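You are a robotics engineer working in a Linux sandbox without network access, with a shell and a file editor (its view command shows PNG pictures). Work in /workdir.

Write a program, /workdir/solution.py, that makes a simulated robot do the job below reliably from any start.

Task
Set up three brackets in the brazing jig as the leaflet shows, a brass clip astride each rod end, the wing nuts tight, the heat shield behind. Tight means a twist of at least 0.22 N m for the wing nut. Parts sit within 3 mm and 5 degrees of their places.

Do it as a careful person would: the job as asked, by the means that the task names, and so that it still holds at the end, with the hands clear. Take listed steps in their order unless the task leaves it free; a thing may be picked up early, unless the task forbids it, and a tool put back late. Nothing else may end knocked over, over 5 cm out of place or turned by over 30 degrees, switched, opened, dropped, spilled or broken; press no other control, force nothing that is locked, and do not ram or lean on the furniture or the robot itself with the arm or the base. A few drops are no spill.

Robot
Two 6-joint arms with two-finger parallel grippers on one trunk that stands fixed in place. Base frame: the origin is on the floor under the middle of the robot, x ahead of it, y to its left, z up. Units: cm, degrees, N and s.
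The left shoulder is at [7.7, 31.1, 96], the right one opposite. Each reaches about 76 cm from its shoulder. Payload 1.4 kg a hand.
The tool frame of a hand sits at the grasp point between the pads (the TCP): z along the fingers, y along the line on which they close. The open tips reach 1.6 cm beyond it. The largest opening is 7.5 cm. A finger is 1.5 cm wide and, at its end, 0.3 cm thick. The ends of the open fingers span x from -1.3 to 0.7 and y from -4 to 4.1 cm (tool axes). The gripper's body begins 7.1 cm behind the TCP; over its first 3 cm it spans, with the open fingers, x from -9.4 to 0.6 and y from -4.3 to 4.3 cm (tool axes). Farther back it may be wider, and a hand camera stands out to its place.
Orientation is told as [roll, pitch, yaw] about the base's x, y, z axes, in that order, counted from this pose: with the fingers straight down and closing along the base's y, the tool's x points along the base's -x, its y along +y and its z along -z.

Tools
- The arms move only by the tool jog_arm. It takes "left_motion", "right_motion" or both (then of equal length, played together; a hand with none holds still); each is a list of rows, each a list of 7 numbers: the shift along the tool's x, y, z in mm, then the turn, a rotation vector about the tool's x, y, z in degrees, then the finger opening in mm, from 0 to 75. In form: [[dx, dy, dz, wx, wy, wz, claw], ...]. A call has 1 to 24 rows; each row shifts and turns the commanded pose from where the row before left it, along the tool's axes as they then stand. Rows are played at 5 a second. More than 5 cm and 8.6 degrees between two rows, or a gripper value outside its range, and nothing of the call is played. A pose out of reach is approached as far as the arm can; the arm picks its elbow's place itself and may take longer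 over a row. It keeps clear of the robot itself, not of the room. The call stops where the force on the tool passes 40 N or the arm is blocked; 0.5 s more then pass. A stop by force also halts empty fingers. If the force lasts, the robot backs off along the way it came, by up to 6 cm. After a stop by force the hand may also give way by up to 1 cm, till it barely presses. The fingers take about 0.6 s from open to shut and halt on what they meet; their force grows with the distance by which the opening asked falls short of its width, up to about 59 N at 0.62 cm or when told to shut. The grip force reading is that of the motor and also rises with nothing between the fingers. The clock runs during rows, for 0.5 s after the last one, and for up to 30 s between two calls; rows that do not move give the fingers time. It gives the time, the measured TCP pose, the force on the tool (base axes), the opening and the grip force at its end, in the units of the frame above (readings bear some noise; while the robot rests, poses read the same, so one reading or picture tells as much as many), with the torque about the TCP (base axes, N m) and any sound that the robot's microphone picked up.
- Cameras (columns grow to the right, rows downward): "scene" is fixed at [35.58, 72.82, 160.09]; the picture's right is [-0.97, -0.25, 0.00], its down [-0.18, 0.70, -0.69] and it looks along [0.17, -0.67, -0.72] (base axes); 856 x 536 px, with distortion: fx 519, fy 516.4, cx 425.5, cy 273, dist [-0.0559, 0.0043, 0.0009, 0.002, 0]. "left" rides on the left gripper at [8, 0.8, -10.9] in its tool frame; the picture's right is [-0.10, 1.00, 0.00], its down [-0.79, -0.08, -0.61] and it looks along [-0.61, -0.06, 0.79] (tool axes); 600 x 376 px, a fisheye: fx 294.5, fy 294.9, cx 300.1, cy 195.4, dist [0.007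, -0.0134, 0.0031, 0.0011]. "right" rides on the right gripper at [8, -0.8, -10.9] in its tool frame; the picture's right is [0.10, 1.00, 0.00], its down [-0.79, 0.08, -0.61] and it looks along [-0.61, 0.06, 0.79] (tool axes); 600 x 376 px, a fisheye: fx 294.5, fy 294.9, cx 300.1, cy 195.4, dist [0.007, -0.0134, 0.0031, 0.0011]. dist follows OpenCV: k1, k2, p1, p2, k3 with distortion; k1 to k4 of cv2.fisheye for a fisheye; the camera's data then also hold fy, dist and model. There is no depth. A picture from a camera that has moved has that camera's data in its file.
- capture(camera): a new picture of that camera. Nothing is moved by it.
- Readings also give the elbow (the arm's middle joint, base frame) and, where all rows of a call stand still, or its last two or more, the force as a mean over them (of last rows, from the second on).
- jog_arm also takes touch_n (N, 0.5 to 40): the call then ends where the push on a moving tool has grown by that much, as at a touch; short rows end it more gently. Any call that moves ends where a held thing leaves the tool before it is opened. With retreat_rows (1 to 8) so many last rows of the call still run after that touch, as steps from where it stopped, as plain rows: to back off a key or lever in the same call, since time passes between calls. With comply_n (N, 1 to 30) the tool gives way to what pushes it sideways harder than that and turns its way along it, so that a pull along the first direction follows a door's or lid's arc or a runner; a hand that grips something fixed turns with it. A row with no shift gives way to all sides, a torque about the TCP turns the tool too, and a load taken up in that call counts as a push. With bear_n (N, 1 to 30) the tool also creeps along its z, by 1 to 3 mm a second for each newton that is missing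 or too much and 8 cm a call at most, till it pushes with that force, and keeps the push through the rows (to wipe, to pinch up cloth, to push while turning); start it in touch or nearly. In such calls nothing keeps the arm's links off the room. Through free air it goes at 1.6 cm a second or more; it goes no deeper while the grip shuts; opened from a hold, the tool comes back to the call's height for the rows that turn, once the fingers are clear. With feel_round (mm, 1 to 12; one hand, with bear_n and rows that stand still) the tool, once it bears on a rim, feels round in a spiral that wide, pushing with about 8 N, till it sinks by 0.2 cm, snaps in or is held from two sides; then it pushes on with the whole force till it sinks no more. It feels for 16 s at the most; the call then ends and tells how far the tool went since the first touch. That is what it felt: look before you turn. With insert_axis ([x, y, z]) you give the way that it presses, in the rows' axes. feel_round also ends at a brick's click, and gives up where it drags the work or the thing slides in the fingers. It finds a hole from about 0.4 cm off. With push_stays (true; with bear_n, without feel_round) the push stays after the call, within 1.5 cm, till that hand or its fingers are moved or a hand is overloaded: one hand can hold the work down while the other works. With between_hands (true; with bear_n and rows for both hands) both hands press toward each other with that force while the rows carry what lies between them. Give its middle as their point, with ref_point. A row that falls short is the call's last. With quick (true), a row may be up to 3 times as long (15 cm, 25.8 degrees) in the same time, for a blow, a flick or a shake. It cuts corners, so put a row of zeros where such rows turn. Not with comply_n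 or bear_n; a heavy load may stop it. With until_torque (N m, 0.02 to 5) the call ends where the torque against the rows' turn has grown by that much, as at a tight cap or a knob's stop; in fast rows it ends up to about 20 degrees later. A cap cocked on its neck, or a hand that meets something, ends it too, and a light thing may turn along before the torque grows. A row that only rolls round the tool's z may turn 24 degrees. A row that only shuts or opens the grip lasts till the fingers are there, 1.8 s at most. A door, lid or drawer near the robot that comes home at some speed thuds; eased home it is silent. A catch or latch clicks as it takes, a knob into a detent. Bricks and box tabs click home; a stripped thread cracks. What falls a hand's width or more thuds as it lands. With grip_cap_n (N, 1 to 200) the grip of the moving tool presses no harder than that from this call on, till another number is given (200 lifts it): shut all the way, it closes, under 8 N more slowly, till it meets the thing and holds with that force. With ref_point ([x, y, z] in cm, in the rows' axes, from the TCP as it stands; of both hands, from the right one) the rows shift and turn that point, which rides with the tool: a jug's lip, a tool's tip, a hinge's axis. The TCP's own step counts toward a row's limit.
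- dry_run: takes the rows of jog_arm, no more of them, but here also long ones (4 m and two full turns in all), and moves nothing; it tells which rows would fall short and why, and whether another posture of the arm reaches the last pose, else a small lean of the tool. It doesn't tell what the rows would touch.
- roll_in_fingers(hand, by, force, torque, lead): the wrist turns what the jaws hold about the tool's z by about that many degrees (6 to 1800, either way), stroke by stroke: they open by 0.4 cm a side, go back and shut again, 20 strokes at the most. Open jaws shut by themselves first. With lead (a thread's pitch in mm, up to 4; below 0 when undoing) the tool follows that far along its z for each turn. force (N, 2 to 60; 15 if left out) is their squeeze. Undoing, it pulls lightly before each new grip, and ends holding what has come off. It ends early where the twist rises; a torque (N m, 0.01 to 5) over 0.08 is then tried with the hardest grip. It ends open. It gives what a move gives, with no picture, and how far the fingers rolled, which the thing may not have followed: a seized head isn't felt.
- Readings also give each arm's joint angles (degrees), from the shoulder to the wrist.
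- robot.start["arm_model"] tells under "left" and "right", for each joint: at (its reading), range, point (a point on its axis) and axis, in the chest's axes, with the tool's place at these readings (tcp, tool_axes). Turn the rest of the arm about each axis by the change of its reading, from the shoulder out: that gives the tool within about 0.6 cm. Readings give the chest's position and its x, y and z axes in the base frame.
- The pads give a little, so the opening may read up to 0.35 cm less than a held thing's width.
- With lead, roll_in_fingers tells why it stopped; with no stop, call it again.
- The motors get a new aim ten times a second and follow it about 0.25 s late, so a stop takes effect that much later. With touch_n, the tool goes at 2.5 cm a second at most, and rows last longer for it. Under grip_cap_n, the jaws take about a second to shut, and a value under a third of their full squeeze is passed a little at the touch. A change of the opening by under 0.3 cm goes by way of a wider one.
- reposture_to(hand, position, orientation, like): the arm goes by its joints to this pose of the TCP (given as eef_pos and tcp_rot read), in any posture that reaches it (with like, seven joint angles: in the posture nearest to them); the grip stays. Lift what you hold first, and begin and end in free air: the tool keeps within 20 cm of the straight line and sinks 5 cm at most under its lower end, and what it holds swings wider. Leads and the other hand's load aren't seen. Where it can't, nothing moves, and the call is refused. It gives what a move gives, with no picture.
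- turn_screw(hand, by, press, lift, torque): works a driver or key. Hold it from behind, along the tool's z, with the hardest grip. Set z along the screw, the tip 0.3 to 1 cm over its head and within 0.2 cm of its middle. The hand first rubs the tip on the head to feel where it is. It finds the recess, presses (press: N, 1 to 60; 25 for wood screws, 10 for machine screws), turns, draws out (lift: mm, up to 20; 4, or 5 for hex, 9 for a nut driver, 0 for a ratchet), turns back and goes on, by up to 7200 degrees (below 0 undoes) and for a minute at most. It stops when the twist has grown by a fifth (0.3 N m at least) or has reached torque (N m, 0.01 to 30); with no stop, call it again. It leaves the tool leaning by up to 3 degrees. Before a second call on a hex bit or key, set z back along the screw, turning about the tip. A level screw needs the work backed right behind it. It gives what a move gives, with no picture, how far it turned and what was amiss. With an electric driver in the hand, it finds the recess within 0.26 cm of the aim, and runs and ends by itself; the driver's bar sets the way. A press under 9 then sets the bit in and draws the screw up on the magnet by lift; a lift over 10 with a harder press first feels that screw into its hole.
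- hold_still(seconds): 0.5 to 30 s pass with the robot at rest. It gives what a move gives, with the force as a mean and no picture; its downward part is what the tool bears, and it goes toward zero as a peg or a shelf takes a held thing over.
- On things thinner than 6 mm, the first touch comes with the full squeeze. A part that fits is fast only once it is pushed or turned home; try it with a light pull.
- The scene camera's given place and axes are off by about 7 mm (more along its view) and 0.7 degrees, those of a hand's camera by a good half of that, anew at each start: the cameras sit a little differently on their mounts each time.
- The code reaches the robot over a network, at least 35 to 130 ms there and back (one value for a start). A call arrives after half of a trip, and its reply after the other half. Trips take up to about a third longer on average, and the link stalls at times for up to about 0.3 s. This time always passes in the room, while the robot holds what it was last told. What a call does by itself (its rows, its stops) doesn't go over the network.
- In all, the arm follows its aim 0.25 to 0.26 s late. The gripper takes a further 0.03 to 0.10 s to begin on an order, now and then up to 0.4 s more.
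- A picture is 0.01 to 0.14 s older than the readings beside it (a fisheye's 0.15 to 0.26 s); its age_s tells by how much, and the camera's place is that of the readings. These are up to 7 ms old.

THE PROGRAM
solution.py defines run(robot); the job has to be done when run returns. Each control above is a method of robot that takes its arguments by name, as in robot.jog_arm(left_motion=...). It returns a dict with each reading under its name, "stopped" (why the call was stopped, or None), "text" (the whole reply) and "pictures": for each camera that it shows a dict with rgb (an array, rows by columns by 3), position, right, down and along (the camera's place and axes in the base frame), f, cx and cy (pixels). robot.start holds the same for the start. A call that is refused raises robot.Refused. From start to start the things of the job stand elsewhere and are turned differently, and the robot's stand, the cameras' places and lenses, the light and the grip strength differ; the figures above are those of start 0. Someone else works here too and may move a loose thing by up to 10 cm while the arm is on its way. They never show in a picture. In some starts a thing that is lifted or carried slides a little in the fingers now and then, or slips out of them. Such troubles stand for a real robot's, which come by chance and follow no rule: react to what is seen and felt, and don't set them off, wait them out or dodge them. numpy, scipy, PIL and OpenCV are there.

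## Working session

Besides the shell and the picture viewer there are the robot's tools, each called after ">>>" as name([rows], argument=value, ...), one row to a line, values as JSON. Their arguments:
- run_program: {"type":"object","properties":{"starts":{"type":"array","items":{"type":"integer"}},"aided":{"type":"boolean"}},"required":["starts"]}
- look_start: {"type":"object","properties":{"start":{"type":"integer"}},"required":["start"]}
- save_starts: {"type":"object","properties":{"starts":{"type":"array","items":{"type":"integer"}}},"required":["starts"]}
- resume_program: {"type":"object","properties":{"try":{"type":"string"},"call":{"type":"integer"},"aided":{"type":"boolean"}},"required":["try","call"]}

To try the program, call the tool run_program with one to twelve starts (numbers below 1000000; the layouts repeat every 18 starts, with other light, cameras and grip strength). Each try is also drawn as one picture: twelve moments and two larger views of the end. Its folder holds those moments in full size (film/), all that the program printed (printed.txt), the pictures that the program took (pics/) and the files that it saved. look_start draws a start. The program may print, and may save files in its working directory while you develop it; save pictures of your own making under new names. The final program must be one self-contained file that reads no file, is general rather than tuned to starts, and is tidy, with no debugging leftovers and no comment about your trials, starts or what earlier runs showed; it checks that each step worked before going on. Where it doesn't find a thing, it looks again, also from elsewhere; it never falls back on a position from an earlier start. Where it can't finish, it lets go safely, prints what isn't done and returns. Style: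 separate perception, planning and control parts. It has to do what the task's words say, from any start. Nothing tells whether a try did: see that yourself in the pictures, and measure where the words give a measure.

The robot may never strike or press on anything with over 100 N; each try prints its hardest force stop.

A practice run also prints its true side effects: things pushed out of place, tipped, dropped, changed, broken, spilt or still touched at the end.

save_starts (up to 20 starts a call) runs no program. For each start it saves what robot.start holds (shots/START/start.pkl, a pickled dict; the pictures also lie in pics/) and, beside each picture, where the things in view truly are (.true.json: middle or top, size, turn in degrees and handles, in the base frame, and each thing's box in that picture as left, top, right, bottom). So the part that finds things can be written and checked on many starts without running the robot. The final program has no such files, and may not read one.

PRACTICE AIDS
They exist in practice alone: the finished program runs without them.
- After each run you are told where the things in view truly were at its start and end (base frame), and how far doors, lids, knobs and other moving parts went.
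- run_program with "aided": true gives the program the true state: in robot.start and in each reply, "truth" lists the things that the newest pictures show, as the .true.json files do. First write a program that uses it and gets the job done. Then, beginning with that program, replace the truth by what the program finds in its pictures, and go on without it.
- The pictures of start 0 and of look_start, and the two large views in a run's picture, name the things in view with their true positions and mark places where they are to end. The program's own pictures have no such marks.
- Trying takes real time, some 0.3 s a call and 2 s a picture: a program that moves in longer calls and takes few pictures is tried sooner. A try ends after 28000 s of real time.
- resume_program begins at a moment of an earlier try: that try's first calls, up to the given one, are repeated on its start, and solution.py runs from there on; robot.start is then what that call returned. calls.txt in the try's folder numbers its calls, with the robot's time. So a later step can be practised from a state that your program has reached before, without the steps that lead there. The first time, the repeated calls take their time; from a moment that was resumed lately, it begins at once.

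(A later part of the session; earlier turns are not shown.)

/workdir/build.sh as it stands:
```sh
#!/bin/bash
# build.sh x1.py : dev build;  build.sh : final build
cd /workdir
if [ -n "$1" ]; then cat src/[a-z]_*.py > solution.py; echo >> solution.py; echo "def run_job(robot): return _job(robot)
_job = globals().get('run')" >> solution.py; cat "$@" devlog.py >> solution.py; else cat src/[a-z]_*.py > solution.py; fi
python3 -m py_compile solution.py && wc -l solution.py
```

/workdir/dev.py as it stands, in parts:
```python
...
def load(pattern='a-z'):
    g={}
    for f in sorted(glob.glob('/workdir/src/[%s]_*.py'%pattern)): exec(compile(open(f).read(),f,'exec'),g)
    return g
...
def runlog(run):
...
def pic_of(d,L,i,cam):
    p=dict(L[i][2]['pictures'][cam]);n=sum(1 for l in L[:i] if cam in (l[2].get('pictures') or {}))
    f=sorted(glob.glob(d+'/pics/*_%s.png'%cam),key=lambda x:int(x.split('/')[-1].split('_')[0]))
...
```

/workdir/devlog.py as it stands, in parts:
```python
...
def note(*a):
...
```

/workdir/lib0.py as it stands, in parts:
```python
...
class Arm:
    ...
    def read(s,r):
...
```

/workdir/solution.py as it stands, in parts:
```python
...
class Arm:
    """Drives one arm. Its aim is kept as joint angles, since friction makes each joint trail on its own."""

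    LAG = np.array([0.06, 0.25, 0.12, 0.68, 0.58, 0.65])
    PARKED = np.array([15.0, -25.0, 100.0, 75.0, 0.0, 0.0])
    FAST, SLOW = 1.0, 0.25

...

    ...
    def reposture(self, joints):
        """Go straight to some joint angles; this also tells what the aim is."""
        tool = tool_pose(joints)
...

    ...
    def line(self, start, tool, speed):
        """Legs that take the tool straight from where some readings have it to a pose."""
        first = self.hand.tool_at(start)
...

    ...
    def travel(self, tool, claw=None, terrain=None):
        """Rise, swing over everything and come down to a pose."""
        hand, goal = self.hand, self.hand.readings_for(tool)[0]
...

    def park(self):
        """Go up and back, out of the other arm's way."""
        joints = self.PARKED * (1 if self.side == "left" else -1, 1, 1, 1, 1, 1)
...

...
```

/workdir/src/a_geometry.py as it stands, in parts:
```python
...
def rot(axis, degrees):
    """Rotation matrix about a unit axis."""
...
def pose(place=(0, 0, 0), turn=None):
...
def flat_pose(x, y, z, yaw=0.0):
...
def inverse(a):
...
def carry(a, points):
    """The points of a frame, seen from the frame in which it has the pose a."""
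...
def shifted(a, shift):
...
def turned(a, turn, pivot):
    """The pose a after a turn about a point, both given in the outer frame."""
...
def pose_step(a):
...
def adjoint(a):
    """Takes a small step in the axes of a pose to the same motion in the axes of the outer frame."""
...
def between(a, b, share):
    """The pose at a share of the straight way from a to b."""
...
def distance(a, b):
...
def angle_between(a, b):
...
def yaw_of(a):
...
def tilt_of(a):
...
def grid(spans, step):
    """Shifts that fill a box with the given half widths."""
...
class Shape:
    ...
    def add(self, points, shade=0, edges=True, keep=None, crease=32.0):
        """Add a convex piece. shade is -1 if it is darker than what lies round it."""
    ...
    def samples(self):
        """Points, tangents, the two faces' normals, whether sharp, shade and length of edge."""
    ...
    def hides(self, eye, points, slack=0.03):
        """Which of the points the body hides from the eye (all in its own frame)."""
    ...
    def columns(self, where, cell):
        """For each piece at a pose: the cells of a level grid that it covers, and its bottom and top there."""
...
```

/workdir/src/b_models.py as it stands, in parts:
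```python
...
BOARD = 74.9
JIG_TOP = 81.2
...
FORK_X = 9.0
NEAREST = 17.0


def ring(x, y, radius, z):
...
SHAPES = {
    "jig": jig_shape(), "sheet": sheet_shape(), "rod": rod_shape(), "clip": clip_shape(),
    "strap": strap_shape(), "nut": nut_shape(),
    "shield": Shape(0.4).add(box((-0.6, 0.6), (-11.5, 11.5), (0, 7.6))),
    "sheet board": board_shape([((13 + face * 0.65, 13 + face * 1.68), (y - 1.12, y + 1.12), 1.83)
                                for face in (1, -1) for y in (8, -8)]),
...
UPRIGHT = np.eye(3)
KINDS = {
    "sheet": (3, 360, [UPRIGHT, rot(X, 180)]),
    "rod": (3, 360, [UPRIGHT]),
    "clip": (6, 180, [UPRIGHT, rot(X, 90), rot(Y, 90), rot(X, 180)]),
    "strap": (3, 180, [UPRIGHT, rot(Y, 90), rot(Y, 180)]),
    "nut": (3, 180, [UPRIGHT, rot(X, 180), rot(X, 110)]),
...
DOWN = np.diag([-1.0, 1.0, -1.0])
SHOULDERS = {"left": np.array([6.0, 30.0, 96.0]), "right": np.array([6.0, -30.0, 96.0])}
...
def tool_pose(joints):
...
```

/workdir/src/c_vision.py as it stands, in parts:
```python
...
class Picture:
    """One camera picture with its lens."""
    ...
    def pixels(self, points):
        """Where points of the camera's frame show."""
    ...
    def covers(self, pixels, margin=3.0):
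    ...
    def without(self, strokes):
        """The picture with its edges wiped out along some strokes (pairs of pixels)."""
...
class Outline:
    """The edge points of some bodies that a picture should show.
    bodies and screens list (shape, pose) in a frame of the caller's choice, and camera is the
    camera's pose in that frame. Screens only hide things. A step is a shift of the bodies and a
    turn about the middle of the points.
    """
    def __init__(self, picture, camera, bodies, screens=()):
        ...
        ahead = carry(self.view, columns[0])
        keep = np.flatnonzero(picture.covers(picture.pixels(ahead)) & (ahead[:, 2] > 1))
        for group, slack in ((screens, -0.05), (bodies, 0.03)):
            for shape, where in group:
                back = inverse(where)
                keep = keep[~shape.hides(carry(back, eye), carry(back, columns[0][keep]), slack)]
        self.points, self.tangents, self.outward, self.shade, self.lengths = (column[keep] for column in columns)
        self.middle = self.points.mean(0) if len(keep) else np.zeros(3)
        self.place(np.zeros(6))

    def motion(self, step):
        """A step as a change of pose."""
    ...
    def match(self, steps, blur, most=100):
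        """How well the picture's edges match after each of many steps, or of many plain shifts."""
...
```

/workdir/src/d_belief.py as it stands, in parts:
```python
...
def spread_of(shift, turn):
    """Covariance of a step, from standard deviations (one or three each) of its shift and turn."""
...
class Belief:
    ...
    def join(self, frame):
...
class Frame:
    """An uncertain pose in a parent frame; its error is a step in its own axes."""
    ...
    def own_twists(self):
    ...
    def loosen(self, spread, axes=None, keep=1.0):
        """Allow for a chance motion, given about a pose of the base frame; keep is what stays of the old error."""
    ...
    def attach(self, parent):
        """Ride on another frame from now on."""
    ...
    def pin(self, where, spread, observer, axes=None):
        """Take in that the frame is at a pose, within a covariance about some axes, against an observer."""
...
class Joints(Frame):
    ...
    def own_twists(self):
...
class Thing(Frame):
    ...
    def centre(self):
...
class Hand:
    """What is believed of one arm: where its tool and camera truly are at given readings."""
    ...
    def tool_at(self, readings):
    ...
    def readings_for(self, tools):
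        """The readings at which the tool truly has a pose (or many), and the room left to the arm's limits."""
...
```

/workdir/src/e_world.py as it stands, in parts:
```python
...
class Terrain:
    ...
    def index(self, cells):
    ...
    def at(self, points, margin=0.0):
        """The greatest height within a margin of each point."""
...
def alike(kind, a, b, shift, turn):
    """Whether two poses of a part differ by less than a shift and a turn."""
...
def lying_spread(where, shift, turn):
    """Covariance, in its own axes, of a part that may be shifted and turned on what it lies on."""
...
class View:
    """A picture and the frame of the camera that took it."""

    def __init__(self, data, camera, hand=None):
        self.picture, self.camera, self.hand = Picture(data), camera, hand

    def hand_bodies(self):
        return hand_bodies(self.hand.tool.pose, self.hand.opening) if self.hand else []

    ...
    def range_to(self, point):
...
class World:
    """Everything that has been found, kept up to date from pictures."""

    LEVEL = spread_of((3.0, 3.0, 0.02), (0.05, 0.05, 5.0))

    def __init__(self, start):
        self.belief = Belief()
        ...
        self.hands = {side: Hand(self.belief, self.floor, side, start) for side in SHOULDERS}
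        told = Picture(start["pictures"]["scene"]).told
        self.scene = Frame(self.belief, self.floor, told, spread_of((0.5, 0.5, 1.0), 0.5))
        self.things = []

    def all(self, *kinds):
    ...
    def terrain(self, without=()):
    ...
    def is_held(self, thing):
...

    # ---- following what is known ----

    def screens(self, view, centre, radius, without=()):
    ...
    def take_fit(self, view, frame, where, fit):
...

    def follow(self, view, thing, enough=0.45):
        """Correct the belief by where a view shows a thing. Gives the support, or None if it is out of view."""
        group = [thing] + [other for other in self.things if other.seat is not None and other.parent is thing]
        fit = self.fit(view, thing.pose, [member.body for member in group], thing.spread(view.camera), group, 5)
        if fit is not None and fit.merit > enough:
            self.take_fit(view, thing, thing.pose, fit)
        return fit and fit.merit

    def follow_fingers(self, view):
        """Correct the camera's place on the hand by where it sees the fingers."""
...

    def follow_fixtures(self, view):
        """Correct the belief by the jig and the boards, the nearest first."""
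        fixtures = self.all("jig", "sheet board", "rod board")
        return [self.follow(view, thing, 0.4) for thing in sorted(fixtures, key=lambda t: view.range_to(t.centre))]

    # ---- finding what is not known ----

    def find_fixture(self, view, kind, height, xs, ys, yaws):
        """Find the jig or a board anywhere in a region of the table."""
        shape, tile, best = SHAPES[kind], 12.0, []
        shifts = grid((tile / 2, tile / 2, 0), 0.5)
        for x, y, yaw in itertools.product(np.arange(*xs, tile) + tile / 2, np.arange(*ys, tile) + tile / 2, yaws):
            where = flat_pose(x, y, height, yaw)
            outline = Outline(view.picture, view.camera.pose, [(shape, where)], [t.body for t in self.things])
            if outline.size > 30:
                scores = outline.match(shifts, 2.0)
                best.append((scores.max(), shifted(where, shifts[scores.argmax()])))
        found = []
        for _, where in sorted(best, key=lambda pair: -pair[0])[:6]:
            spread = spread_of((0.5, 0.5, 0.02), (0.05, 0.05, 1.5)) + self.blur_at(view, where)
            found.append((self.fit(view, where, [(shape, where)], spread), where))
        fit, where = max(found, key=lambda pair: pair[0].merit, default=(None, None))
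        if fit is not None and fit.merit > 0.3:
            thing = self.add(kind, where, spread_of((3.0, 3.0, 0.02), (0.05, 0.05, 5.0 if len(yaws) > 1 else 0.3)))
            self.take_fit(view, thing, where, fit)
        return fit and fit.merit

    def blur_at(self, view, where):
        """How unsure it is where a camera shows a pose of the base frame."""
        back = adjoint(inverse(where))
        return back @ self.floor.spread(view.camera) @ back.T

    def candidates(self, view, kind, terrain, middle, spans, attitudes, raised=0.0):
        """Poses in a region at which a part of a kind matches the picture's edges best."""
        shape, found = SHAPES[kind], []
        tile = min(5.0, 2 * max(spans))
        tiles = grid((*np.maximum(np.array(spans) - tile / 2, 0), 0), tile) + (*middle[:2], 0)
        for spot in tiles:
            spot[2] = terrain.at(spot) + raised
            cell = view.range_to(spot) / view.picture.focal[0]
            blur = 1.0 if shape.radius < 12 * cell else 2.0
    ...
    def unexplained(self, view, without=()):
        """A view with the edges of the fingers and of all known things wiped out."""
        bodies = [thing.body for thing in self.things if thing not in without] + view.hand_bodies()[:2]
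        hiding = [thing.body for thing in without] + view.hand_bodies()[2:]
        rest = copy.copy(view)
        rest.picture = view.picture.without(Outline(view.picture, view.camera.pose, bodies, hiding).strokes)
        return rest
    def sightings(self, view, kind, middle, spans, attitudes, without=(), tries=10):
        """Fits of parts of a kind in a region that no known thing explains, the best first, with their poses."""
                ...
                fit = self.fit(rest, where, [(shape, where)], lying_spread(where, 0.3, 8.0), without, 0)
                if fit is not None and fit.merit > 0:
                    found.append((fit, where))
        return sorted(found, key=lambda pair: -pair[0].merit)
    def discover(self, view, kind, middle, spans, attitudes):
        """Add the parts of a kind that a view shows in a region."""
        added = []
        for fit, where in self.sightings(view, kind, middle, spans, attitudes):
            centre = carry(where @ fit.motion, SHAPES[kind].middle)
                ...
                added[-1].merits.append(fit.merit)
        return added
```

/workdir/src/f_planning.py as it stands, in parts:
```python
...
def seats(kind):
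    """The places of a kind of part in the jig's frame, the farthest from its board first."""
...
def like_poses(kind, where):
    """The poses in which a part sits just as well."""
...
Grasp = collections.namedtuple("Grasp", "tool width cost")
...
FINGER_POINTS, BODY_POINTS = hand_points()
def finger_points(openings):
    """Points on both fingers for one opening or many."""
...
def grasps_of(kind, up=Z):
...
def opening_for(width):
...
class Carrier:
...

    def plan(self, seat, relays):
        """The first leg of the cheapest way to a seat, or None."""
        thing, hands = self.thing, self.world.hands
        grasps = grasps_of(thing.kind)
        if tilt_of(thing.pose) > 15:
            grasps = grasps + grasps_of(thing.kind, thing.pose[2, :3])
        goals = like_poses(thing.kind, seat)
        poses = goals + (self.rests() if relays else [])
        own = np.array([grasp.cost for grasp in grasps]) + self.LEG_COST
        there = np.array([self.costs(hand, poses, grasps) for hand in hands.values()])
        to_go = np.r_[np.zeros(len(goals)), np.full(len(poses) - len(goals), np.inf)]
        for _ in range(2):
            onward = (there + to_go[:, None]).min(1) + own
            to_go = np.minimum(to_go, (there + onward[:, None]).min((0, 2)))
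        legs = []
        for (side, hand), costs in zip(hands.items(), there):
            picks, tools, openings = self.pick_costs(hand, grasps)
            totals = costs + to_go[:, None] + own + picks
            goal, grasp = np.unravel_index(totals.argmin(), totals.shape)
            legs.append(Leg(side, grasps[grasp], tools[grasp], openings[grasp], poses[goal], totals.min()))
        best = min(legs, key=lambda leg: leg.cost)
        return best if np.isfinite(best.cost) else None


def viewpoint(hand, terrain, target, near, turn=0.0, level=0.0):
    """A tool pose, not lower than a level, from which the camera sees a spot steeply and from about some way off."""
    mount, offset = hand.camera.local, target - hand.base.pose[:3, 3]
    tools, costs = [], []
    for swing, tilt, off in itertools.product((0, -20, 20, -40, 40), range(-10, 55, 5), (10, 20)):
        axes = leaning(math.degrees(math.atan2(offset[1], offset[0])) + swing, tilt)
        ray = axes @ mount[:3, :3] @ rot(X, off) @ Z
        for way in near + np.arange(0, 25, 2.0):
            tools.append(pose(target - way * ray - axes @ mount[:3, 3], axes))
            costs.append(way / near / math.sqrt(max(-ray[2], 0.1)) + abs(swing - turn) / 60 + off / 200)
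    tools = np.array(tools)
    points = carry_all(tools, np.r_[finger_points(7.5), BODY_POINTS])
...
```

View /workdir/v/a.png

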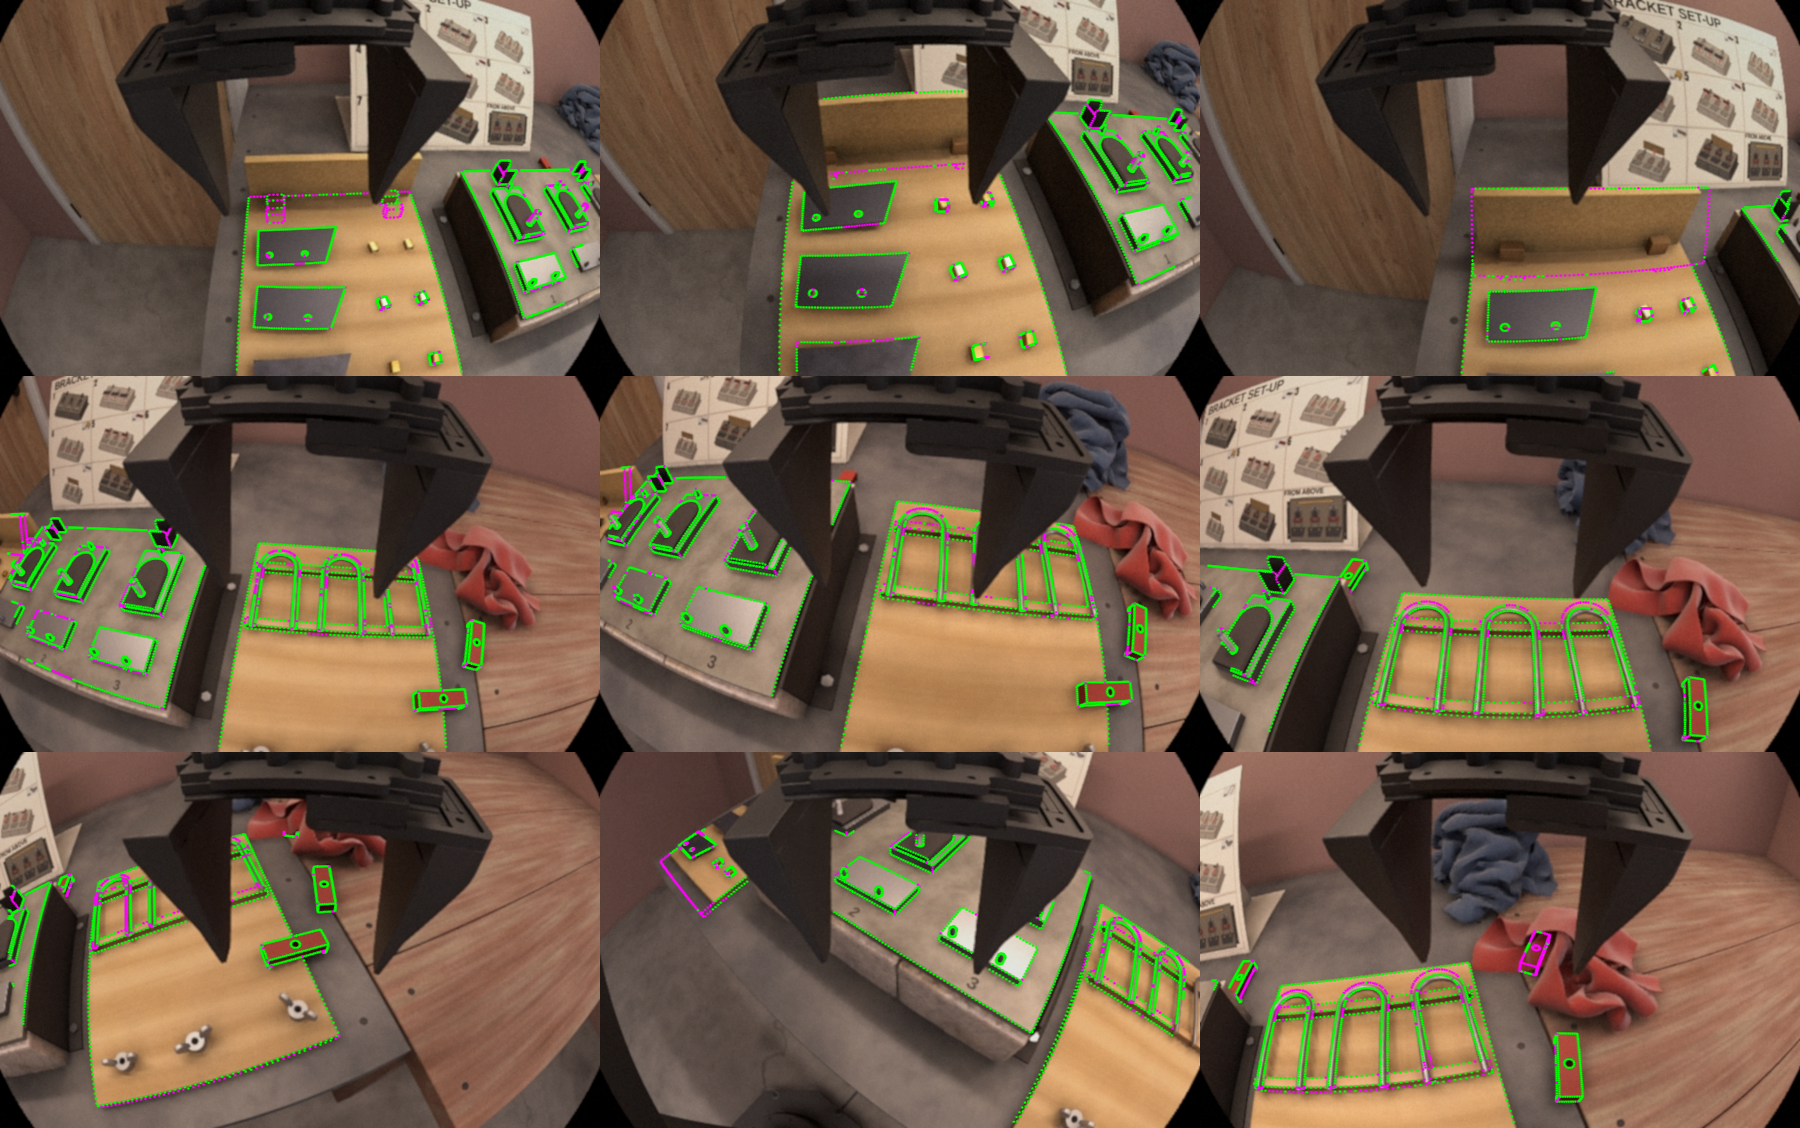

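```bash
cd /workdir && cat > ed.py <<'EOF'
def sub(f,a,b,c=1):
    f='/workdir/'+f if '/' in f or f.endswith('.py') else __import__('glob').glob('/workdir/src/'+f+'_*.py')[0]
    s=open(f).read(); assert a in s,(f,a); open(f,'w').write(s.replace(a,b,c))
def cut(f,a,b,new):
    "replace from the start of a up to (not including) b; b=None: to the end"
    f='/workdir/'+f if '/' in f or f.endswith('.py') else __import__('glob').glob('/workdir/src/'+f+'_*.py')[0]
    s=open(f).read(); i=s.index(a); j=len(s) if b is None else s.index(b,i+1); open(f,'w').write(s[:i]+new+s[j:])
EOF
python3 - <<'EOF'
from ed import *
sub('b','NEAREST = 17.0\n','NEAREST = 17.0\nIN_HOLDERS = flat_pose(13.0, 0, 0)\n')
sub('c','''        keep = np.flatnonzero(picture.covers(picture.pixels(ahead)) & (ahead[:, 2] > 1))
        for group, slack in ((screens, -0.05), (bodies, 0.03)):
            for shape, where in group:
                back = inverse(where)
                keep = keep[~shape.hides(carry(back, eye), carry(back, columns[0][keep]), slack)]
''','''        keep = np.flatnonzero(picture.covers(picture.pixels(ahead)) & (ahead[:, 2] > 1))
        shares = [len(keep) / len(ahead)]
        for group, slack in ((bodies, 0.03), (screens, -0.05)):
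            before = max(len(keep), 1)
            for shape, where in group:
                back = inverse(where)
                keep = keep[~shape.hides(carry(back, eye), carry(back, columns[0][keep]), slack)]
            shares.append(len(keep) / before)
        self.share = shares[0] * shares[2]
''')
sub('c','''    camera's pose in that frame. Screens only hide things. A step is a shift of the bodies and a
    turn about the middle of the points.''','''    camera's pose in that frame. Screens only hide things; share tells how much of the outline is
    in view. A step is a shift of the bodies and a turn about the middle of the points.''')
cut('e','    def follow(self','    def follow_fingers','''    def follow(self, view, thing, enough=0.45):
        """Correct the belief by where a view shows a thing. Gives the fit, or None if it is out of view."""
        group = [thing] + [other for other in self.things if other.seat is not None and other.parent is thing]
        fit = self.fit(view, thing.pose, [member.body for member in group], thing.spread(view.camera), group, 5)
        if fit is not None and fit.merit > enough:
            self.take_fit(view, thing, thing.pose, fit)
        return fit

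''')
cut('e','    def follow_fixtures','    def blur_at','''    def follow_fixtures(self, view):
        """Correct the belief by the jig and the boards that are near. Tells whether one was seen."""
        fixtures = sorted(self.all("jig", "sheet board", "rod board"), key=lambda thing: view.range_to(thing.centre))
        fixtures = [thing for thing in fixtures if view.range_to(thing.centre) < 55]
        for _ in range(2):
            fits = [fit for fit in (self.follow(view, thing, 0.55) for thing in fixtures) if fit and fit.outline.size > 40]
            if not fits or max(fit.merit for fit in fits) > 0.55:
                return bool(fits)
            view.hand.tool.loosen(8 * Hand.PLAY)
        return False

    def follow_parts(self, view):
        """Correct the loose parts that a view shows, and forget those that are plainly not there."""
        for thing in self.all(*KINDS):
            if thing.seat is None and not self.is_held(thing) and view.range_to(thing.centre) < 40:
                fit = self.follow(view, thing, 0.5)
                if fit is not None and fit.outline.share > 0.7:
                    thing.merits.append(fit.merit)
                    if fit.merit < 0.42:
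                        self.things.remove(thing)

    # ---- finding what is not known ----

    def find_fixture(self, view, kind, height, xs, ys, yaws):
        """Find the jig or a board anywhere in a region of the table."""
        def bodies(where):
            return [(SHAPES[kind], where)] + [(SHAPES["shield"], where @ IN_HOLDERS)] * (kind == "sheet board")

        tile, best, found = 12.0, [], []
        shifts = grid((tile / 2, tile / 2, 0), 0.5)
        screens = [thing.body for thing in self.things] + view.hand_bodies()
        for x, y, yaw in itertools.product(np.arange(*xs, tile) + tile / 2, np.arange(*ys, tile) + tile / 2, yaws):
            where = flat_pose(x, y, height, yaw)
            outline = Outline(view.picture, view.camera.pose, bodies(where), screens)
            if outline.size > 30:
                scores = outline.match(shifts, 2.0)
                best.append((scores.max(), shifted(where, shifts[scores.argmax()])))
        for _, where in sorted(best, key=lambda pair: -pair[0])[:6]:
            spread = spread_of((0.5, 0.5, 0.02), (0.05, 0.05, 1.5)) + self.blur_at(view, where)
            fit = self.fit(view, where, bodies(where), spread)
            if fit is not None and fit.merit > 0.55 and fit.outline.share > 0.4:
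                found.append((fit, where))
        if found:
            fit, where = max(found, key=lambda pair: pair[0].merit)
            thing = self.add(kind, where, spread_of((3.0, 3.0, 0.02), (0.05, 0.05, 5.0 if len(yaws) > 1 else 0.3)))
            self.take_fit(view, thing, where, fit)
            if kind == "sheet board":
                self.add("shield", thing.pose @ IN_HOLDERS, spread_of((0.05, 0.5, 0.02), (0.1, 0.5, 0.3)), thing)
        return bool(found)

''')
sub('e','''    LEVEL = spread_of((3.0, 3.0, 0.02), (0.05, 0.05, 5.0))

''','')
sub('e','''        told = Picture(start["pictures"]["scene"]).told
        self.scene = Frame(self.belief, self.floor, told, spread_of((0.5, 0.5, 1.0), 0.5))
''','')
sub('e','                if fit is not None and fit.merit > 0:\n','                if fit is not None and fit.outline.share > 0.6:\n')
sub('e','''        return added
''','''                if kind == "sheet" and terrain.at(centre) < centre[2] - 0.6:
                    self.add("pedestal", added[-1].pose, spread_of(0, 0), self.all("sheet board")[0])
        return added

    def reconsider(self, view, thing):
        """Check from near by whether a loose part lies otherwise than was thought. Gives the part or None."""
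        kind, fit = thing.kind, self.follow(view, thing, 0.5)
        merit = fit.merit if fit else 0.0
        if merit < 0.7 or kind == "clip":
            for other, where in self.sightings(view, kind, thing.centre, (0.5, 0.5), KINDS[kind][2], [thing])[:1]:
                if other.merit > max(merit + 0.03, 0.55):
                    thing.local = inverse(thing.parent.pose) @ where
                    thing.loosen(lying_spread(where, 3.0, 20.0), keep=0.0)
                    self.take_fit(view, thing, where, other)
                    merit = other.merit
        if merit > 0.5:
            return True
        self.things.remove(thing)
        return False
''')
sub('e','''was thought. Gives the part or None."""''','''was thought; forget it if it is gone."""''')
sub('e','''        added = []
        for fit''','''        added, terrain = [], self.terrain()
        for fit''')
sub('e','''        hiding = [thing.body for thing in without] + view''','''        hiding = view''')
sub('e','''        bodies = [thing.body for thing in self.things if thing not in without] + view.hand_bodies()[:2]
        hiding = view.hand_bodies()[2:]
        rest = copy.copy(view)
        rest.picture = view.picture.without(Outline(view.picture, view.camera.pose, bodies, hiding).strokes)''',
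'''        *fingers, palm = view.hand_bodies()
        bodies = [thing.body for thing in self.things if thing not in without and thing.kind != "pedestal"] + fingers
        rest = copy.copy(view)
        rest.picture = view.picture.without(Outline(view.picture, view.camera.pose, bodies, [palm]).strokes)''')
sub('e','''    def __init__(self, data, camera, hand=None):
        self.picture, self.camera, self.hand = Picture(data), camera, hand

    def hand_bodies(self):
        return hand_bodies(self.hand.tool.pose, self.hand.opening) if self.hand else []''','''    def __init__(self, data, hand):
        self.picture, self.camera, self.hand = Picture(data), hand.camera, hand

    def hand_bodies(self):
        return hand_bodies(self.hand.tool.pose, self.hand.opening)''')
sub('e','"""A picture and the frame of the camera that took it."""','"""A picture and the hand whose camera took it."""')
sub('e','''    # ---- following what is known ----
''','''    def take_hold(self, hand, thing, square=None):
        """The fingers have closed on a part; square is the tool's pose on it if both pads lie flat."""
        tool = hand.tool
        thing.seat = None
        thing.attach(tool)
        thing.loosen(spread_of((0.04, 0.4, 0.04), (6.0, 0.7, 6.0)), tool.pose)
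        if square is not None:
            held = turned(thing.pose, rot(Z, yaw_of(tool.pose @ inverse(thing.pose @ square))), thing.centre)
            thing.local = inverse(tool.pose) @ held
            thing.pin(tool.pose @ inverse(square), spread_of((5.0, 0.02, 5.0), (0.3, 30.0, 0.3)), tool, tool.pose)

    def let_go(self, thing, parent):
        thing.attach(parent)
        thing.loosen(spread_of(0.08, 1.0), pose(thing.centre))

    # ---- following what is known ----
''')
# planner: a part that is already held
cut('f','    def plan(self','def viewpoint','''    def plan(self, seat, relays):
        """The first leg of the cheapest way to a seat, or None. A part that is held stays in that grasp."""
        thing, hands = self.thing, self.world.hands
        grasps = grasps_of(thing.kind)
        if tilt_of(thing.pose) > 15:
            grasps = grasps + grasps_of(thing.kind, thing.pose[2, :3])
        goals = like_poses(thing.kind, seat)
        poses = goals + (self.rests() if relays else [])
        to_go = np.r_[np.zeros(len(goals)), np.full(len(poses) - len(goals), np.inf)]
        own = np.array([grasp.cost for grasp in grasps]) + self.LEG_COST
        there = np.array([self.costs(hand, poses, grasps) for hand in hands.values()])
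        for _ in range(2):
            onward = (there + to_go[:, None]).min(1) + own
            to_go = np.minimum(to_go, (there + onward[:, None]).min((0, 2)))
        legs = []
        for (side, hand), costs in zip(hands.items(), there):
            if thing.parent is hand.tool:
                grasp = Grasp(inverse(thing.local), hand.opening, 0.0)
                totals = self.costs(hand, poses, [grasp])[:, 0] + to_go + self.LEG_COST
                legs.append(Leg(side, grasp, hand.tool.pose, hand.opening, poses[totals.argmin()], totals.min()))
            elif not self.world.is_held(thing):
                picks, tools, openings = self.pick_costs(hand, grasps)
                totals = costs + to_go[:, None] + own + picks
                goal, grasp = np.unravel_index(totals.argmin(), totals.shape)
                legs.append(Leg(side, grasps[grasp], tools[grasp], openings[grasp], poses[goal], totals.min()))
        best = min(legs, key=lambda leg: leg.cost)
        return best if np.isfinite(best.cost) else None

    def best(self, seat):
        """The first leg of a good way to a seat: straight there, unless that is awkward."""
        leg = self.plan(seat, False)
        return leg if leg is not None and leg.cost < 2 * self.LEG_COST else self.plan(seat, True)


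''')
EOF
cat > src/g_control.py <<'EOF'


# =============================================================================
# Control: moving an arm by its joints, and looking
# =============================================================================

class Arm:
    """Drives one arm. Its aim is kept as joint angles, since friction makes each joint trail on its own.

    A joint comes to rest short of its aim by its sag, plus its lag against the sense in which it last moved.
    """

    LAG = np.array([0.06, 0.25, 0.12, 0.68, 0.58, 0.65])
    PARKED = np.array([15.0, -25.0, 100.0, 75.0, 0.0, 0.0])
    FAST, BRISK, SLOW, GENTLE = 1.0, 0.5, 0.2, 0.07

    def __init__(self, robot, world, side):
        self.robot, self.world, self.side = robot, world, side
        self.hand = world.hands[side]
        self.aim, self.claw, self.reply = None, 7.5, None
        self.sense, self.sag = np.zeros(6), np.zeros(6)
        self.parked = False

    @property
    def readings(self):
        return self.hand.joints.readings

    @property
    def tool(self):
        return self.hand.tool.pose

    @property
    def held(self):
        return next((thing for thing in self.world.things if thing.parent is self.hand.tool), None)

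    def take(self, reply):
        self.reply = reply
        for hand in self.world.hands.values():
            hand.take(reply)

    def reposture(self, joints):
        """Go straight to some joint angles; this also tells what the aim is."""
        tool = tool_pose(joints)
        angles = Rotation.from_matrix(tool[:3, :3] @ DOWN.T).as_euler("xyz", degrees=True)
        self.take(self.robot.reposture_to(hand=self.side, position=(tool[:3, 3] + SHOULDERS[self.side]).tolist(),
                                          orientation=angles.tolist()))
        self.aim = np.array(joints, float)

    def play(self, aims, claw=None, **options):
        """Play one row for each aim. Tells whether all were played."""
        self.claw = self.claw if claw is None else float(np.clip(claw, 0, 7.5))
        self.parked = False
        tools = [tool_pose(aim) for aim in [self.aim, *aims]]
        rows = [[*(pose_step(inverse(a) @ b) * (10, 10, 10, 1, 1, 1)).tolist(), 10 * self.claw]
                for a, b in zip(tools, tools[1:])]
        for first in range(0, len(rows), 24):
            self.take(self.robot.jog_arm(**{self.side + "_motion": rows[first:first + 24]}, **options))
            if self.reply["stopped"]:
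                self.aim = self.readings.copy()
                return False
        self.aim = np.array(aims[-1], float)
        return True

    def glide(self, legs, claw=None):
        """Pass through (readings, speed) legs, easing in and out, with the aim led by sag and lag."""
        aims, last = [self.aim], self.readings
        for goal, speed in legs:
            self.sense = np.clip(self.sense + (goal - last) / 0.1, -1, 1)
            self.sag *= math.exp(-(np.linalg.norm(goal - last) / 50) ** 2)
            tools = [tool_pose(last + (goal - last) * share) for share in np.linspace(0, 1, 7)]
            pace = max(max(distance(a, b) / 4.2, angle_between(a, b) / 7.4) for a, b in zip(tools, tools[1:]))
            count = max(1, math.ceil(6 * pace / speed))
            shares = np.arange(len(aims) > 1, count + 1) / count
            aims += [last + (goal - last) * share + self.sag + self.sense * self.LAG for share in shares]
            last = goal
        ease = 4 if max(speed for _, speed in legs) > self.SLOW else 2
        aims = np.array([aims[0]] * (ease - 1) + aims + [aims[-1]] * (ease - 1))
        return self.play([aims[k:k + ease].mean(0) for k in range(1, len(aims) - ease + 1)], claw)

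    def line(self, start, tool, speed):
        """Legs that take the tool straight from where some readings have it to a pose."""
        first = self.hand.tool_at(start)
        count = math.ceil(max(distance(first, tool) / 4.0, 1))
        return [(self.hand.readings_for(between(first, tool, (k + 1) / count))[0], speed) for k in range(count)]

    def reach(self, tool, speed=SLOW, claw=None):
        return self.glide(self.line(self.readings, tool, speed), claw)

    def nudge(self, point, shift):
        """Shift a point that rides with the tool a little, by the three big joints alone."""
        rates = (adjoint(pose(-point)) @ self.hand.joints.own_twists())[:3, :3]
        return self.glide([(self.readings + np.r_[np.linalg.solve(rates, shift), 0, 0, 0], self.GENTLE)])

    def travel(self, tool, claw=None):
        """Rise, swing over everything and come down to a pose."""
        hand, goal, held = self.hand, self.hand.readings_for(tool)[0], self.held
        points = np.r_[finger_points(hand.opening), finger_points(claw or hand.opening), BODY_POINTS]
        if held:
            points = np.r_[points, carry(held.local, held.shape.samples[0][::5])]
        first, last = route(hand, self.world.terrain(), self.readings, goal, points)
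        legs = self.line(self.readings, hand.tool_at(first), self.BRISK) + [(last, self.FAST)]
        return self.glide(legs + self.line(last, tool, self.BRISK), claw)

    def park(self):
        """Go up and back, out of the other arm's way."""
        joints = self.PARKED * (1 if self.side == "left" else -1, 1, 1, 1, 1, 1)
        if not self.parked:
            if self.aim is not None:
                self.travel(self.hand.tool_at(joints))
            self.reposture(joints)
        self.parked = True

    def set_claw(self, claw):
        return self.play([self.aim] * 2, claw)

    def view(self, free=True):
        """Come to rest and take a picture. An arm that touches nothing learns its sag."""
        self.take(self.robot.hold_still(seconds=0.5))
        if free:
            self.sag = np.clip(self.aim - self.readings - self.sense * self.LAG, -2, 2)
        return View(self.robot.capture(camera=self.side)["pictures"][self.side], self.hand)
EOF
cat > src/h_job.py <<'EOF'


# =============================================================================
# Control: finding, taking and placing parts
# =============================================================================

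class Trouble(Exception):
    """A step did not work, and the arm is free to try again."""


class Scout:
    """Takes the hand cameras to where they see what is needed."""

    BOARDS = {"left": "sheet board", "right": "rod board"}
    STOCK = {"left": ("sheet", "clip"), "right": ("rod", "strap", "nut")}

    def __init__(self, world, arms):
        self.world, self.arms = world, arms

    def use(self, side):
        """One arm, with the other one parked."""
        for other, arm in self.arms.items():
            if other != side:
                arm.park()
        return self.arms[side]

    def look(self, arm, free=True):
        """A view from where an arm is, with the arm's errors corrected by it."""
        view = arm.view(free)
        self.world.follow_fingers(view)
        self.world.follow_fixtures(view)
        return view

    def look_at(self, side, spot, near, turn=0.0, level=84.0):
        arm = self.use(side)
        tool = viewpoint(arm.hand, self.world.terrain(), np.array(spot, float), near, turn, level)
        if tool is None:
            return None
        arm.travel(tool, 7.5)
        view = self.look(arm)
        self.world.follow_parts(view)
        return view

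    def find_fixture(self, side, kind, spot, height, ys, yaws):
        for turn, ahead, near in ((0, 0, 34), (20, 8, 38), (-20, -6, 30), (0, 4, 42)):
            view = self.look_at(side, spot + ahead * X, near, turn, 93.0)
            if view and self.world.find_fixture(view, kind, height, (36, 72), ys, yaws):
                return
        raise Trouble(f"the {kind} was not found")

    def survey(self):
        """Find the jig, the boards and what lies on them; this also calibrates both arms."""
        world = self.world
        for arm in self.arms.values():
            arm.park()
        self.find_fixture("left", "jig", np.array([50.0, 0.0, JIG_TOP]), JIG_TOP, (-18, 18), [0])
        for side, sign in (("left", 1), ("right", -1)):
            self.look_at(side, world.jig.centre, 26, 0, 91.0)
            beside = world.jig.pose[:3, 3] + (-5, 34 * sign, BOARD - JIG_TOP)
            self.find_fixture(side, self.BOARDS[side], beside, BOARD, (beside[1] - 12, beside[1] + 12), [-4, 0, 4])
            board = world.all(self.BOARDS[side])[0]
            for ahead in (5, -8):
                view = self.look_at(side, carry(board.pose, ahead * X), 20)
                for kind in self.STOCK[side] if view else ():
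                    if self.missing(kind):
                        world.discover(view, kind, board.pose[:3, 3], (15, 12), [UPRIGHT])

    def missing(self, kind):
        return KINDS[kind][0] > sum(thing.seat is not None or np.mean(thing.merits) > 0.6 for thing in self.world.all(kind))

    def search(self, kind, spots):
        """Look at spots of the table in turn till a part of a kind shows. Gives what was found."""
        for spot, turn in spots:
            side = "left" if spot[1] > self.world.jig.centre[1] else "right"
            view = self.look_at(side, (*spot[:2], BOARD), 22, turn, 86.0)
            for attitudes in ([UPRIGHT], KINDS[kind][2]) if view else ():
                found = self.world.discover(view, kind, spot, (24, 24) if kind == "strap" else (12, 12), attitudes)
                if found:
                    return found
        return []


class Handler:
    """Takes a part and puts it down."""

    HOVER = 2.5
    SQUEEZE = 0.4
    # How far above its seat a part first meets the jig.
    ENTRY = {"sheet": 0.9, "rod": 1.1, "clip": 0.6, "strap": 2.15, "nut": 1.15}

    def __init__(self, world, scout):
        self.world, self.scout = world, scout

    def pick(self, thing, leg):
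        world, arm = self.world, self.scout.use(leg.side)
        planned, grasp = thing.pose, inverse(thing.pose) @ leg.tool
        arm.travel(shifted(leg.tool, self.HOVER * Z), leg.opening)
        if not world.reconsider(self.scout.look(arm), thing):
            raise Trouble(f"a {thing.kind} is not where it was seen")
        if distance(thing.pose @ grasp, planned @ grasp) > 0.8 or angle_between(thing.pose, planned) > 8:
            raise Trouble(f"a {thing.kind} lies otherwise than it seemed")
        arm.reach(shifted(thing.pose @ grasp, 0.9 * Z))
        world.follow(self.scout.look(arm), thing)
        arm.reach(thing.pose @ grasp, arm.GENTLE)
        arm.set_claw(leg.grasp.width - self.SQUEEZE)
        note("grip", thing.kind, leg.grasp.width, arm.hand.opening, arm.reply[arm.side + "_grip_force"], pose_step(inverse(thing.pose @ grasp) @ arm.tool))
        if arm.hand.opening < leg.grasp.width - self.SQUEEZE + 0.08:
            arm.set_claw(leg.opening)
            arm.reach(shifted(arm.tool, self.HOVER * Z))
            raise Trouble(f"the fingers missed a {thing.kind}")
        world.take_hold(arm.hand, thing, leg.grasp.tool if arm.hand.opening < leg.grasp.width + 0.05 else None)
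        arm.reach(shifted(arm.tool, self.HOVER * Z))
        self.check_hold(arm, thing)
        return arm

    def check_hold(self, arm, thing, free=True):
        """Look where a held part is now."""
        view = self.scout.look(arm, free)
        thing.loosen(spread_of((0.03, 0.01, 0.03), (0.1, 0.7, 0.1)), arm.tool)
        fit = self.world.follow(view, thing)
        note("held", thing.kind, fit and fit.merit, pose_step(thing.local))
        return fit

    def place(self, arm, thing, goal):
        """Put a held part down at a pose."""
        world, jig = self.world, self.world.jig
        local, entry = inverse(jig.pose) @ goal, self.ENTRY[thing.kind]

        def tool_for(height):
            return shifted(jig.pose @ local, height * Z) @ inverse(thing.local)

        arm.travel(tool_for(entry + 1.8))
        self.check_hold(arm, thing)
        arm.reach(tool_for(entry + 0.3))
        for _ in range(3):
            self.check_hold(arm, thing)
            miss = carry(jig.pose @ local, thing.shape.middle) - thing.centre
            note("miss", miss, pose_step(inverse(jig.pose @ local) @ thing.pose))
            if np.linalg.norm(miss[:2]) < 0.08:
                break
            arm.nudge(thing.centre, miss + (entry + 0.3) * Z)
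        arm.reach(tool_for(-0.1), arm.GENTLE)
        self.check_hold(arm, thing, False)
        note("down", pose_step(inverse(jig.pose @ local) @ thing.pose))
        arm.set_claw(opening_for(arm.hand.opening + 0.1))
        world.let_go(thing, jig)
        arm.reach(shifted(arm.tool, (entry + 1.5) * Z))
        fit = world.follow(self.scout.look(arm), thing)
        note("left", fit and fit.merit, pose_step(inverse(jig.pose @ local) @ thing.pose))


class Job:
    """The steps of the leaflet."""

    def __init__(self, robot):
        self.world = World(robot.start)
        self.arms = {side: Arm(robot, self.world, side) for side in SHOULDERS}
        self.scout = Scout(self.world, self.arms)
        self.handler = Handler(self.world, self.scout)

    def loose(self, kind):
        return [thing for thing in self.world.all(kind) if thing.seat is None]

    def sits(self, thing, seat):
        return any(alike(thing.kind, thing.pose, where, 0.22, 4.0) for where in like_poses(thing.kind, seat))

    def table_spots(self, kind):
        jig = self.world.jig.pose[:3, 3]
        spots = [(-12, -46), (-16, -8), (2, -48), (17, -22), (-24, -30), (0, -34)]
        return [(jig + (x, y, 0), 0) for x, y in spots]

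    def fill(self, kind, index):
        """Bring a part to one seat."""
        world, thing = self.world, None
        for _ in range(5):
            seat = world.jig.pose @ seats(kind)[index]
            if thing not in world.things:
                if thing is not None:
                    self.scout.search(kind, [(thing.centre, 0), (thing.centre, 30)])
                if not self.loose(kind):
                    self.scout.search(kind, self.table_spots(kind))
                if not self.loose(kind):
                    raise Trouble(f"no {kind} was found")
            for thing in [thing] if thing in world.things else sorted(self.loose(kind), key=lambda thing: thing.centre[0]):
                leg = Carrier(world, thing).best(seat)
                if leg is not None:
                    break
            else:
                raise Trouble(f"no {kind} is in reach")
            try:
                note("leg", kind, index, leg.side, leg.cost, thing.centre, 180 - tilt_of(leg.tool), leg.grasp.width)
                arm = self.handler.pick(thing, leg)
                onward = Carrier(world, thing).best(world.jig.pose @ seats(kind)[index]) or leg
                self.handler.place(arm, thing, onward.goal)
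                if self.sits(thing, world.jig.pose @ seats(kind)[index]):
                    thing.seat = index
                    return
            except Trouble as trouble:
                note("trouble", str(trouble))
        raise Trouble(f"a {kind} would not sit")
EOF
cat > x3.py <<'EOF'
def main(robot):
    J=Job(robot);J.scout.survey()
    for t in J.world.things: note('found',t.kind,t.centre,yaw_of(t.pose),np.array(t.merits))
    for kind in ('sheet','rod','clip','strap'):
        for i in range(KINDS[kind][0]):
            try: J.fill(kind,i)
            except Trouble as e: print(kind,i,e);break
    for a in J.arms.values(): a.park()
EOF
./build.sh x3.py
cat > nt.py <<'EOF'
from dev import *
import re
d,L,N=runlog(sys.argv[1]);pat=sys.argv[2] if len(sys.argv)>2 else '.';lo,hi=(map(int,sys.argv[3:5])) if len(sys.argv)>4 else (0,1e9)
def f(x):
    if isinstance(x,np.ndarray): return '['+' '.join('%.2f'%v for v in x.ravel())+']'
    return '%.2f'%x if isinstance(x,(float,np.floating)) else str(x)
rows=[(i,' '.join(map(f,a))) for i,a in N]+[(i,'STOP '+str(l[2]['stopped'])) for i,l in enumerate(L) if l[2].get('stopped')]
for i,s in sorted(rows,key=lambda r:r[0]):
    if re.search(pat,s) and lo<=i<=hi: print(i,s)
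EOF
```

```text
1729 solution.py
```

>>> run_program(starts=[8,0])

```text
start 8: the program ran to its end; ended at 614 s after 320 calls; force stops 2, the hardest at 42 N; side effects: none; picture: runs/010_start8/film.png
truly, at the start (base frame, cm): sheet offcut middle [36.5, 33.6, 75.9], turned -88.0 degrees; bent rod middle [57.3, -30.9, 76.2], turned -93.0 degrees; clamp strap middle [45.3, -48.4, 75.6], turned 123.0 degrees; brass clip middle [37.1, 24.3, 75.3], turned -90.0 degrees; brass clip middle [37.1, 19.5, 75.3], turned -97.0 degrees; sheet offcut middle [44.5, 33.6, 75.9], turned -93.0 degrees; bent rod middle [56.7, -39.1, 76.2], turned -96.0 degrees; clamp strap middle [36.8, -8.6, 74.7], turned -72.0 degrees; brass clip middle [44.6, 24.3, 75.3], turned -83.0 degrees; brass clip middle [44.6, 19.5, 75.3], turned -90.0 degrees; sheet offcut middle [52.5, 33.7, 75.9], turned -89.0 degrees; bent rod middle [56.2, -47.3, 76.2], turned -92.0 degrees; clamp strap middle [43.1, -55.8, 74.7], turned -158.0 degrees; brass clip middle [52.1, 24.4, 75.3], turned -76.0 degrees; brass clip middle [52.1, 19.6, 75.3], turned -83.0 degrees; heat shield middle [61.0, 28.6, 78.7], turned -90.0 degrees
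truly, at the end (base frame, cm): sheet offcut middle [46.0, -17.8, 82.1], turned -90.0 degrees; bent rod middle [57.3, -30.9, 76.2], turned -93.0 degrees; clamp strap middle [50.5, 5.9, 83.1], turned 91.0 degrees; brass clip middle [37.1, 24.3, 75.3], turned -90.0 degrees; brass clip middle [37.1, 19.5, 75.3], turned -97.0 degrees; sheet offcut middle [45.1, -18.1, 82.6], turned -85.0 degrees; bent rod middle [50.5, -5.6, 82.5], turned -90.0 degrees; clamp strap middle [37.0, -8.5, 74.7], turned -72.0 degrees; brass clip middle [44.6, 24.3, 75.3], turned -83.0 degrees; brass clip middle [44.6, 19.5, 75.3], turned -90.0 degrees; sheet offcut middle [52.5, 33.7, 75.9], turned -89.0 degrees; bent rod middle [50.5, 5.9, 82.5], turned -90.0 degrees; clamp strap middle [50.7, -5.6, 83.1], turned -87.0 degrees; brass clip middle [52.1, 24.4, 75.3], turned -76.0 degrees; brass clip middle [52.1, 19.6, 75.3], turned -83.0 degrees; heat shield middle [61.0, 28.6, 78.7], turned -90.0 degrees
sheet 0 no sheet is in reach
rod 2 no rod was found
clip 0 no clip is in reach
strap 2 a strap would not sit
real 761 cpu 174 calls 321

start 0: the program ran to its end; ended at 1096 s after 613 calls; force stops 0; side effects: none; picture: runs/010_start0/film.png
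truly, at the start (base frame, cm): sheet offcut middle [48.7, 35.6, 75.9], turned -91.0 degrees; bent rod middle [68.8, -29.2, 76.2], turned -87.0 degrees; clamp strap middle [57.2, -31.9, 75.6], turned -80.0 degrees; brass clip middle [48.7, 26.3, 75.3], turned -93.0 degrees; brass clip middle [48.4, 21.5, 75.3], turned -100.0 degrees; sheet offcut middle [56.7, 35.2, 75.9], turned -96.0 degrees; bent rod middle [69.1, -37.4, 76.2], turned -90.0 degrees; clamp strap middle [58.0, -44.6, 75.6], turned 112.0 degrees; brass clip middle [56.2, 25.9, 75.3], turned -86.0 degrees; brass clip middle [55.9, 21.1, 75.3], turned -93.0 degrees; sheet offcut middle [64.6, 34.8, 75.9], turned -92.0 degrees; bent rod middle [69.4, -45.6, 76.2], turned -86.0 degrees; clamp strap middle [48.6, -53.5, 74.7], turned 149.0 degrees; brass clip middle [63.7, 25.5, 75.3], turned -79.0 degrees; brass clip middle [63.4, 20.7, 75.3], turned -86.0 degrees; heat shield middle [72.9, 29.3, 78.7], turned -93.0 degrees
truly, at the end (base frame, cm): sheet offcut middle [56.5, -6.3, 82.0], turned -87.0 degrees; bent rod middle [68.8, -29.2, 76.2], turned -87.0 degrees; clamp strap middle [61.5, 5.1, 84.6], turned -101.0 degrees; brass clip middle [55.7, -19.6, 82.4], turned -89.0 degrees; brass clip middle [48.4, 21.5, 75.3], turned -100.0 degrees; sheet offcut middle [55.1, -6.6, 82.6], turned -89.0 degrees; bent rod middle [60.4, 5.9, 82.6], turned -91.0 degrees; clamp strap middle [58.0, -44.6, 75.6], turned 112.0 degrees; brass clip middle [58.4, -8.5, 82.1], turned -74.0 degrees; brass clip middle [55.6, -14.7, 82.4], turned -90.0 degrees; sheet offcut middle [65.2, 34.9, 75.9], turned -103.0 degrees; bent rod middle [61.3, 5.9, 83.3], turned -91.0 degrees; clamp strap middle [48.6, -53.5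, 74.7], turned 149.0 degrees; brass clip middle [63.7, 25.5, 75.3], turned -79.0 degrees; brass clip middle [57.1, -8.4, 82.6], turned -93.0 degrees; heat shield middle [72.9, 29.3, 78.7], turned -93.0 degrees
sheet 0 a sheet would not sit
rod 0 a rod would not sit
clip 2 a clip would not sit
strap 0 a strap would not sit
real 1341 cpu 257 calls 614
```

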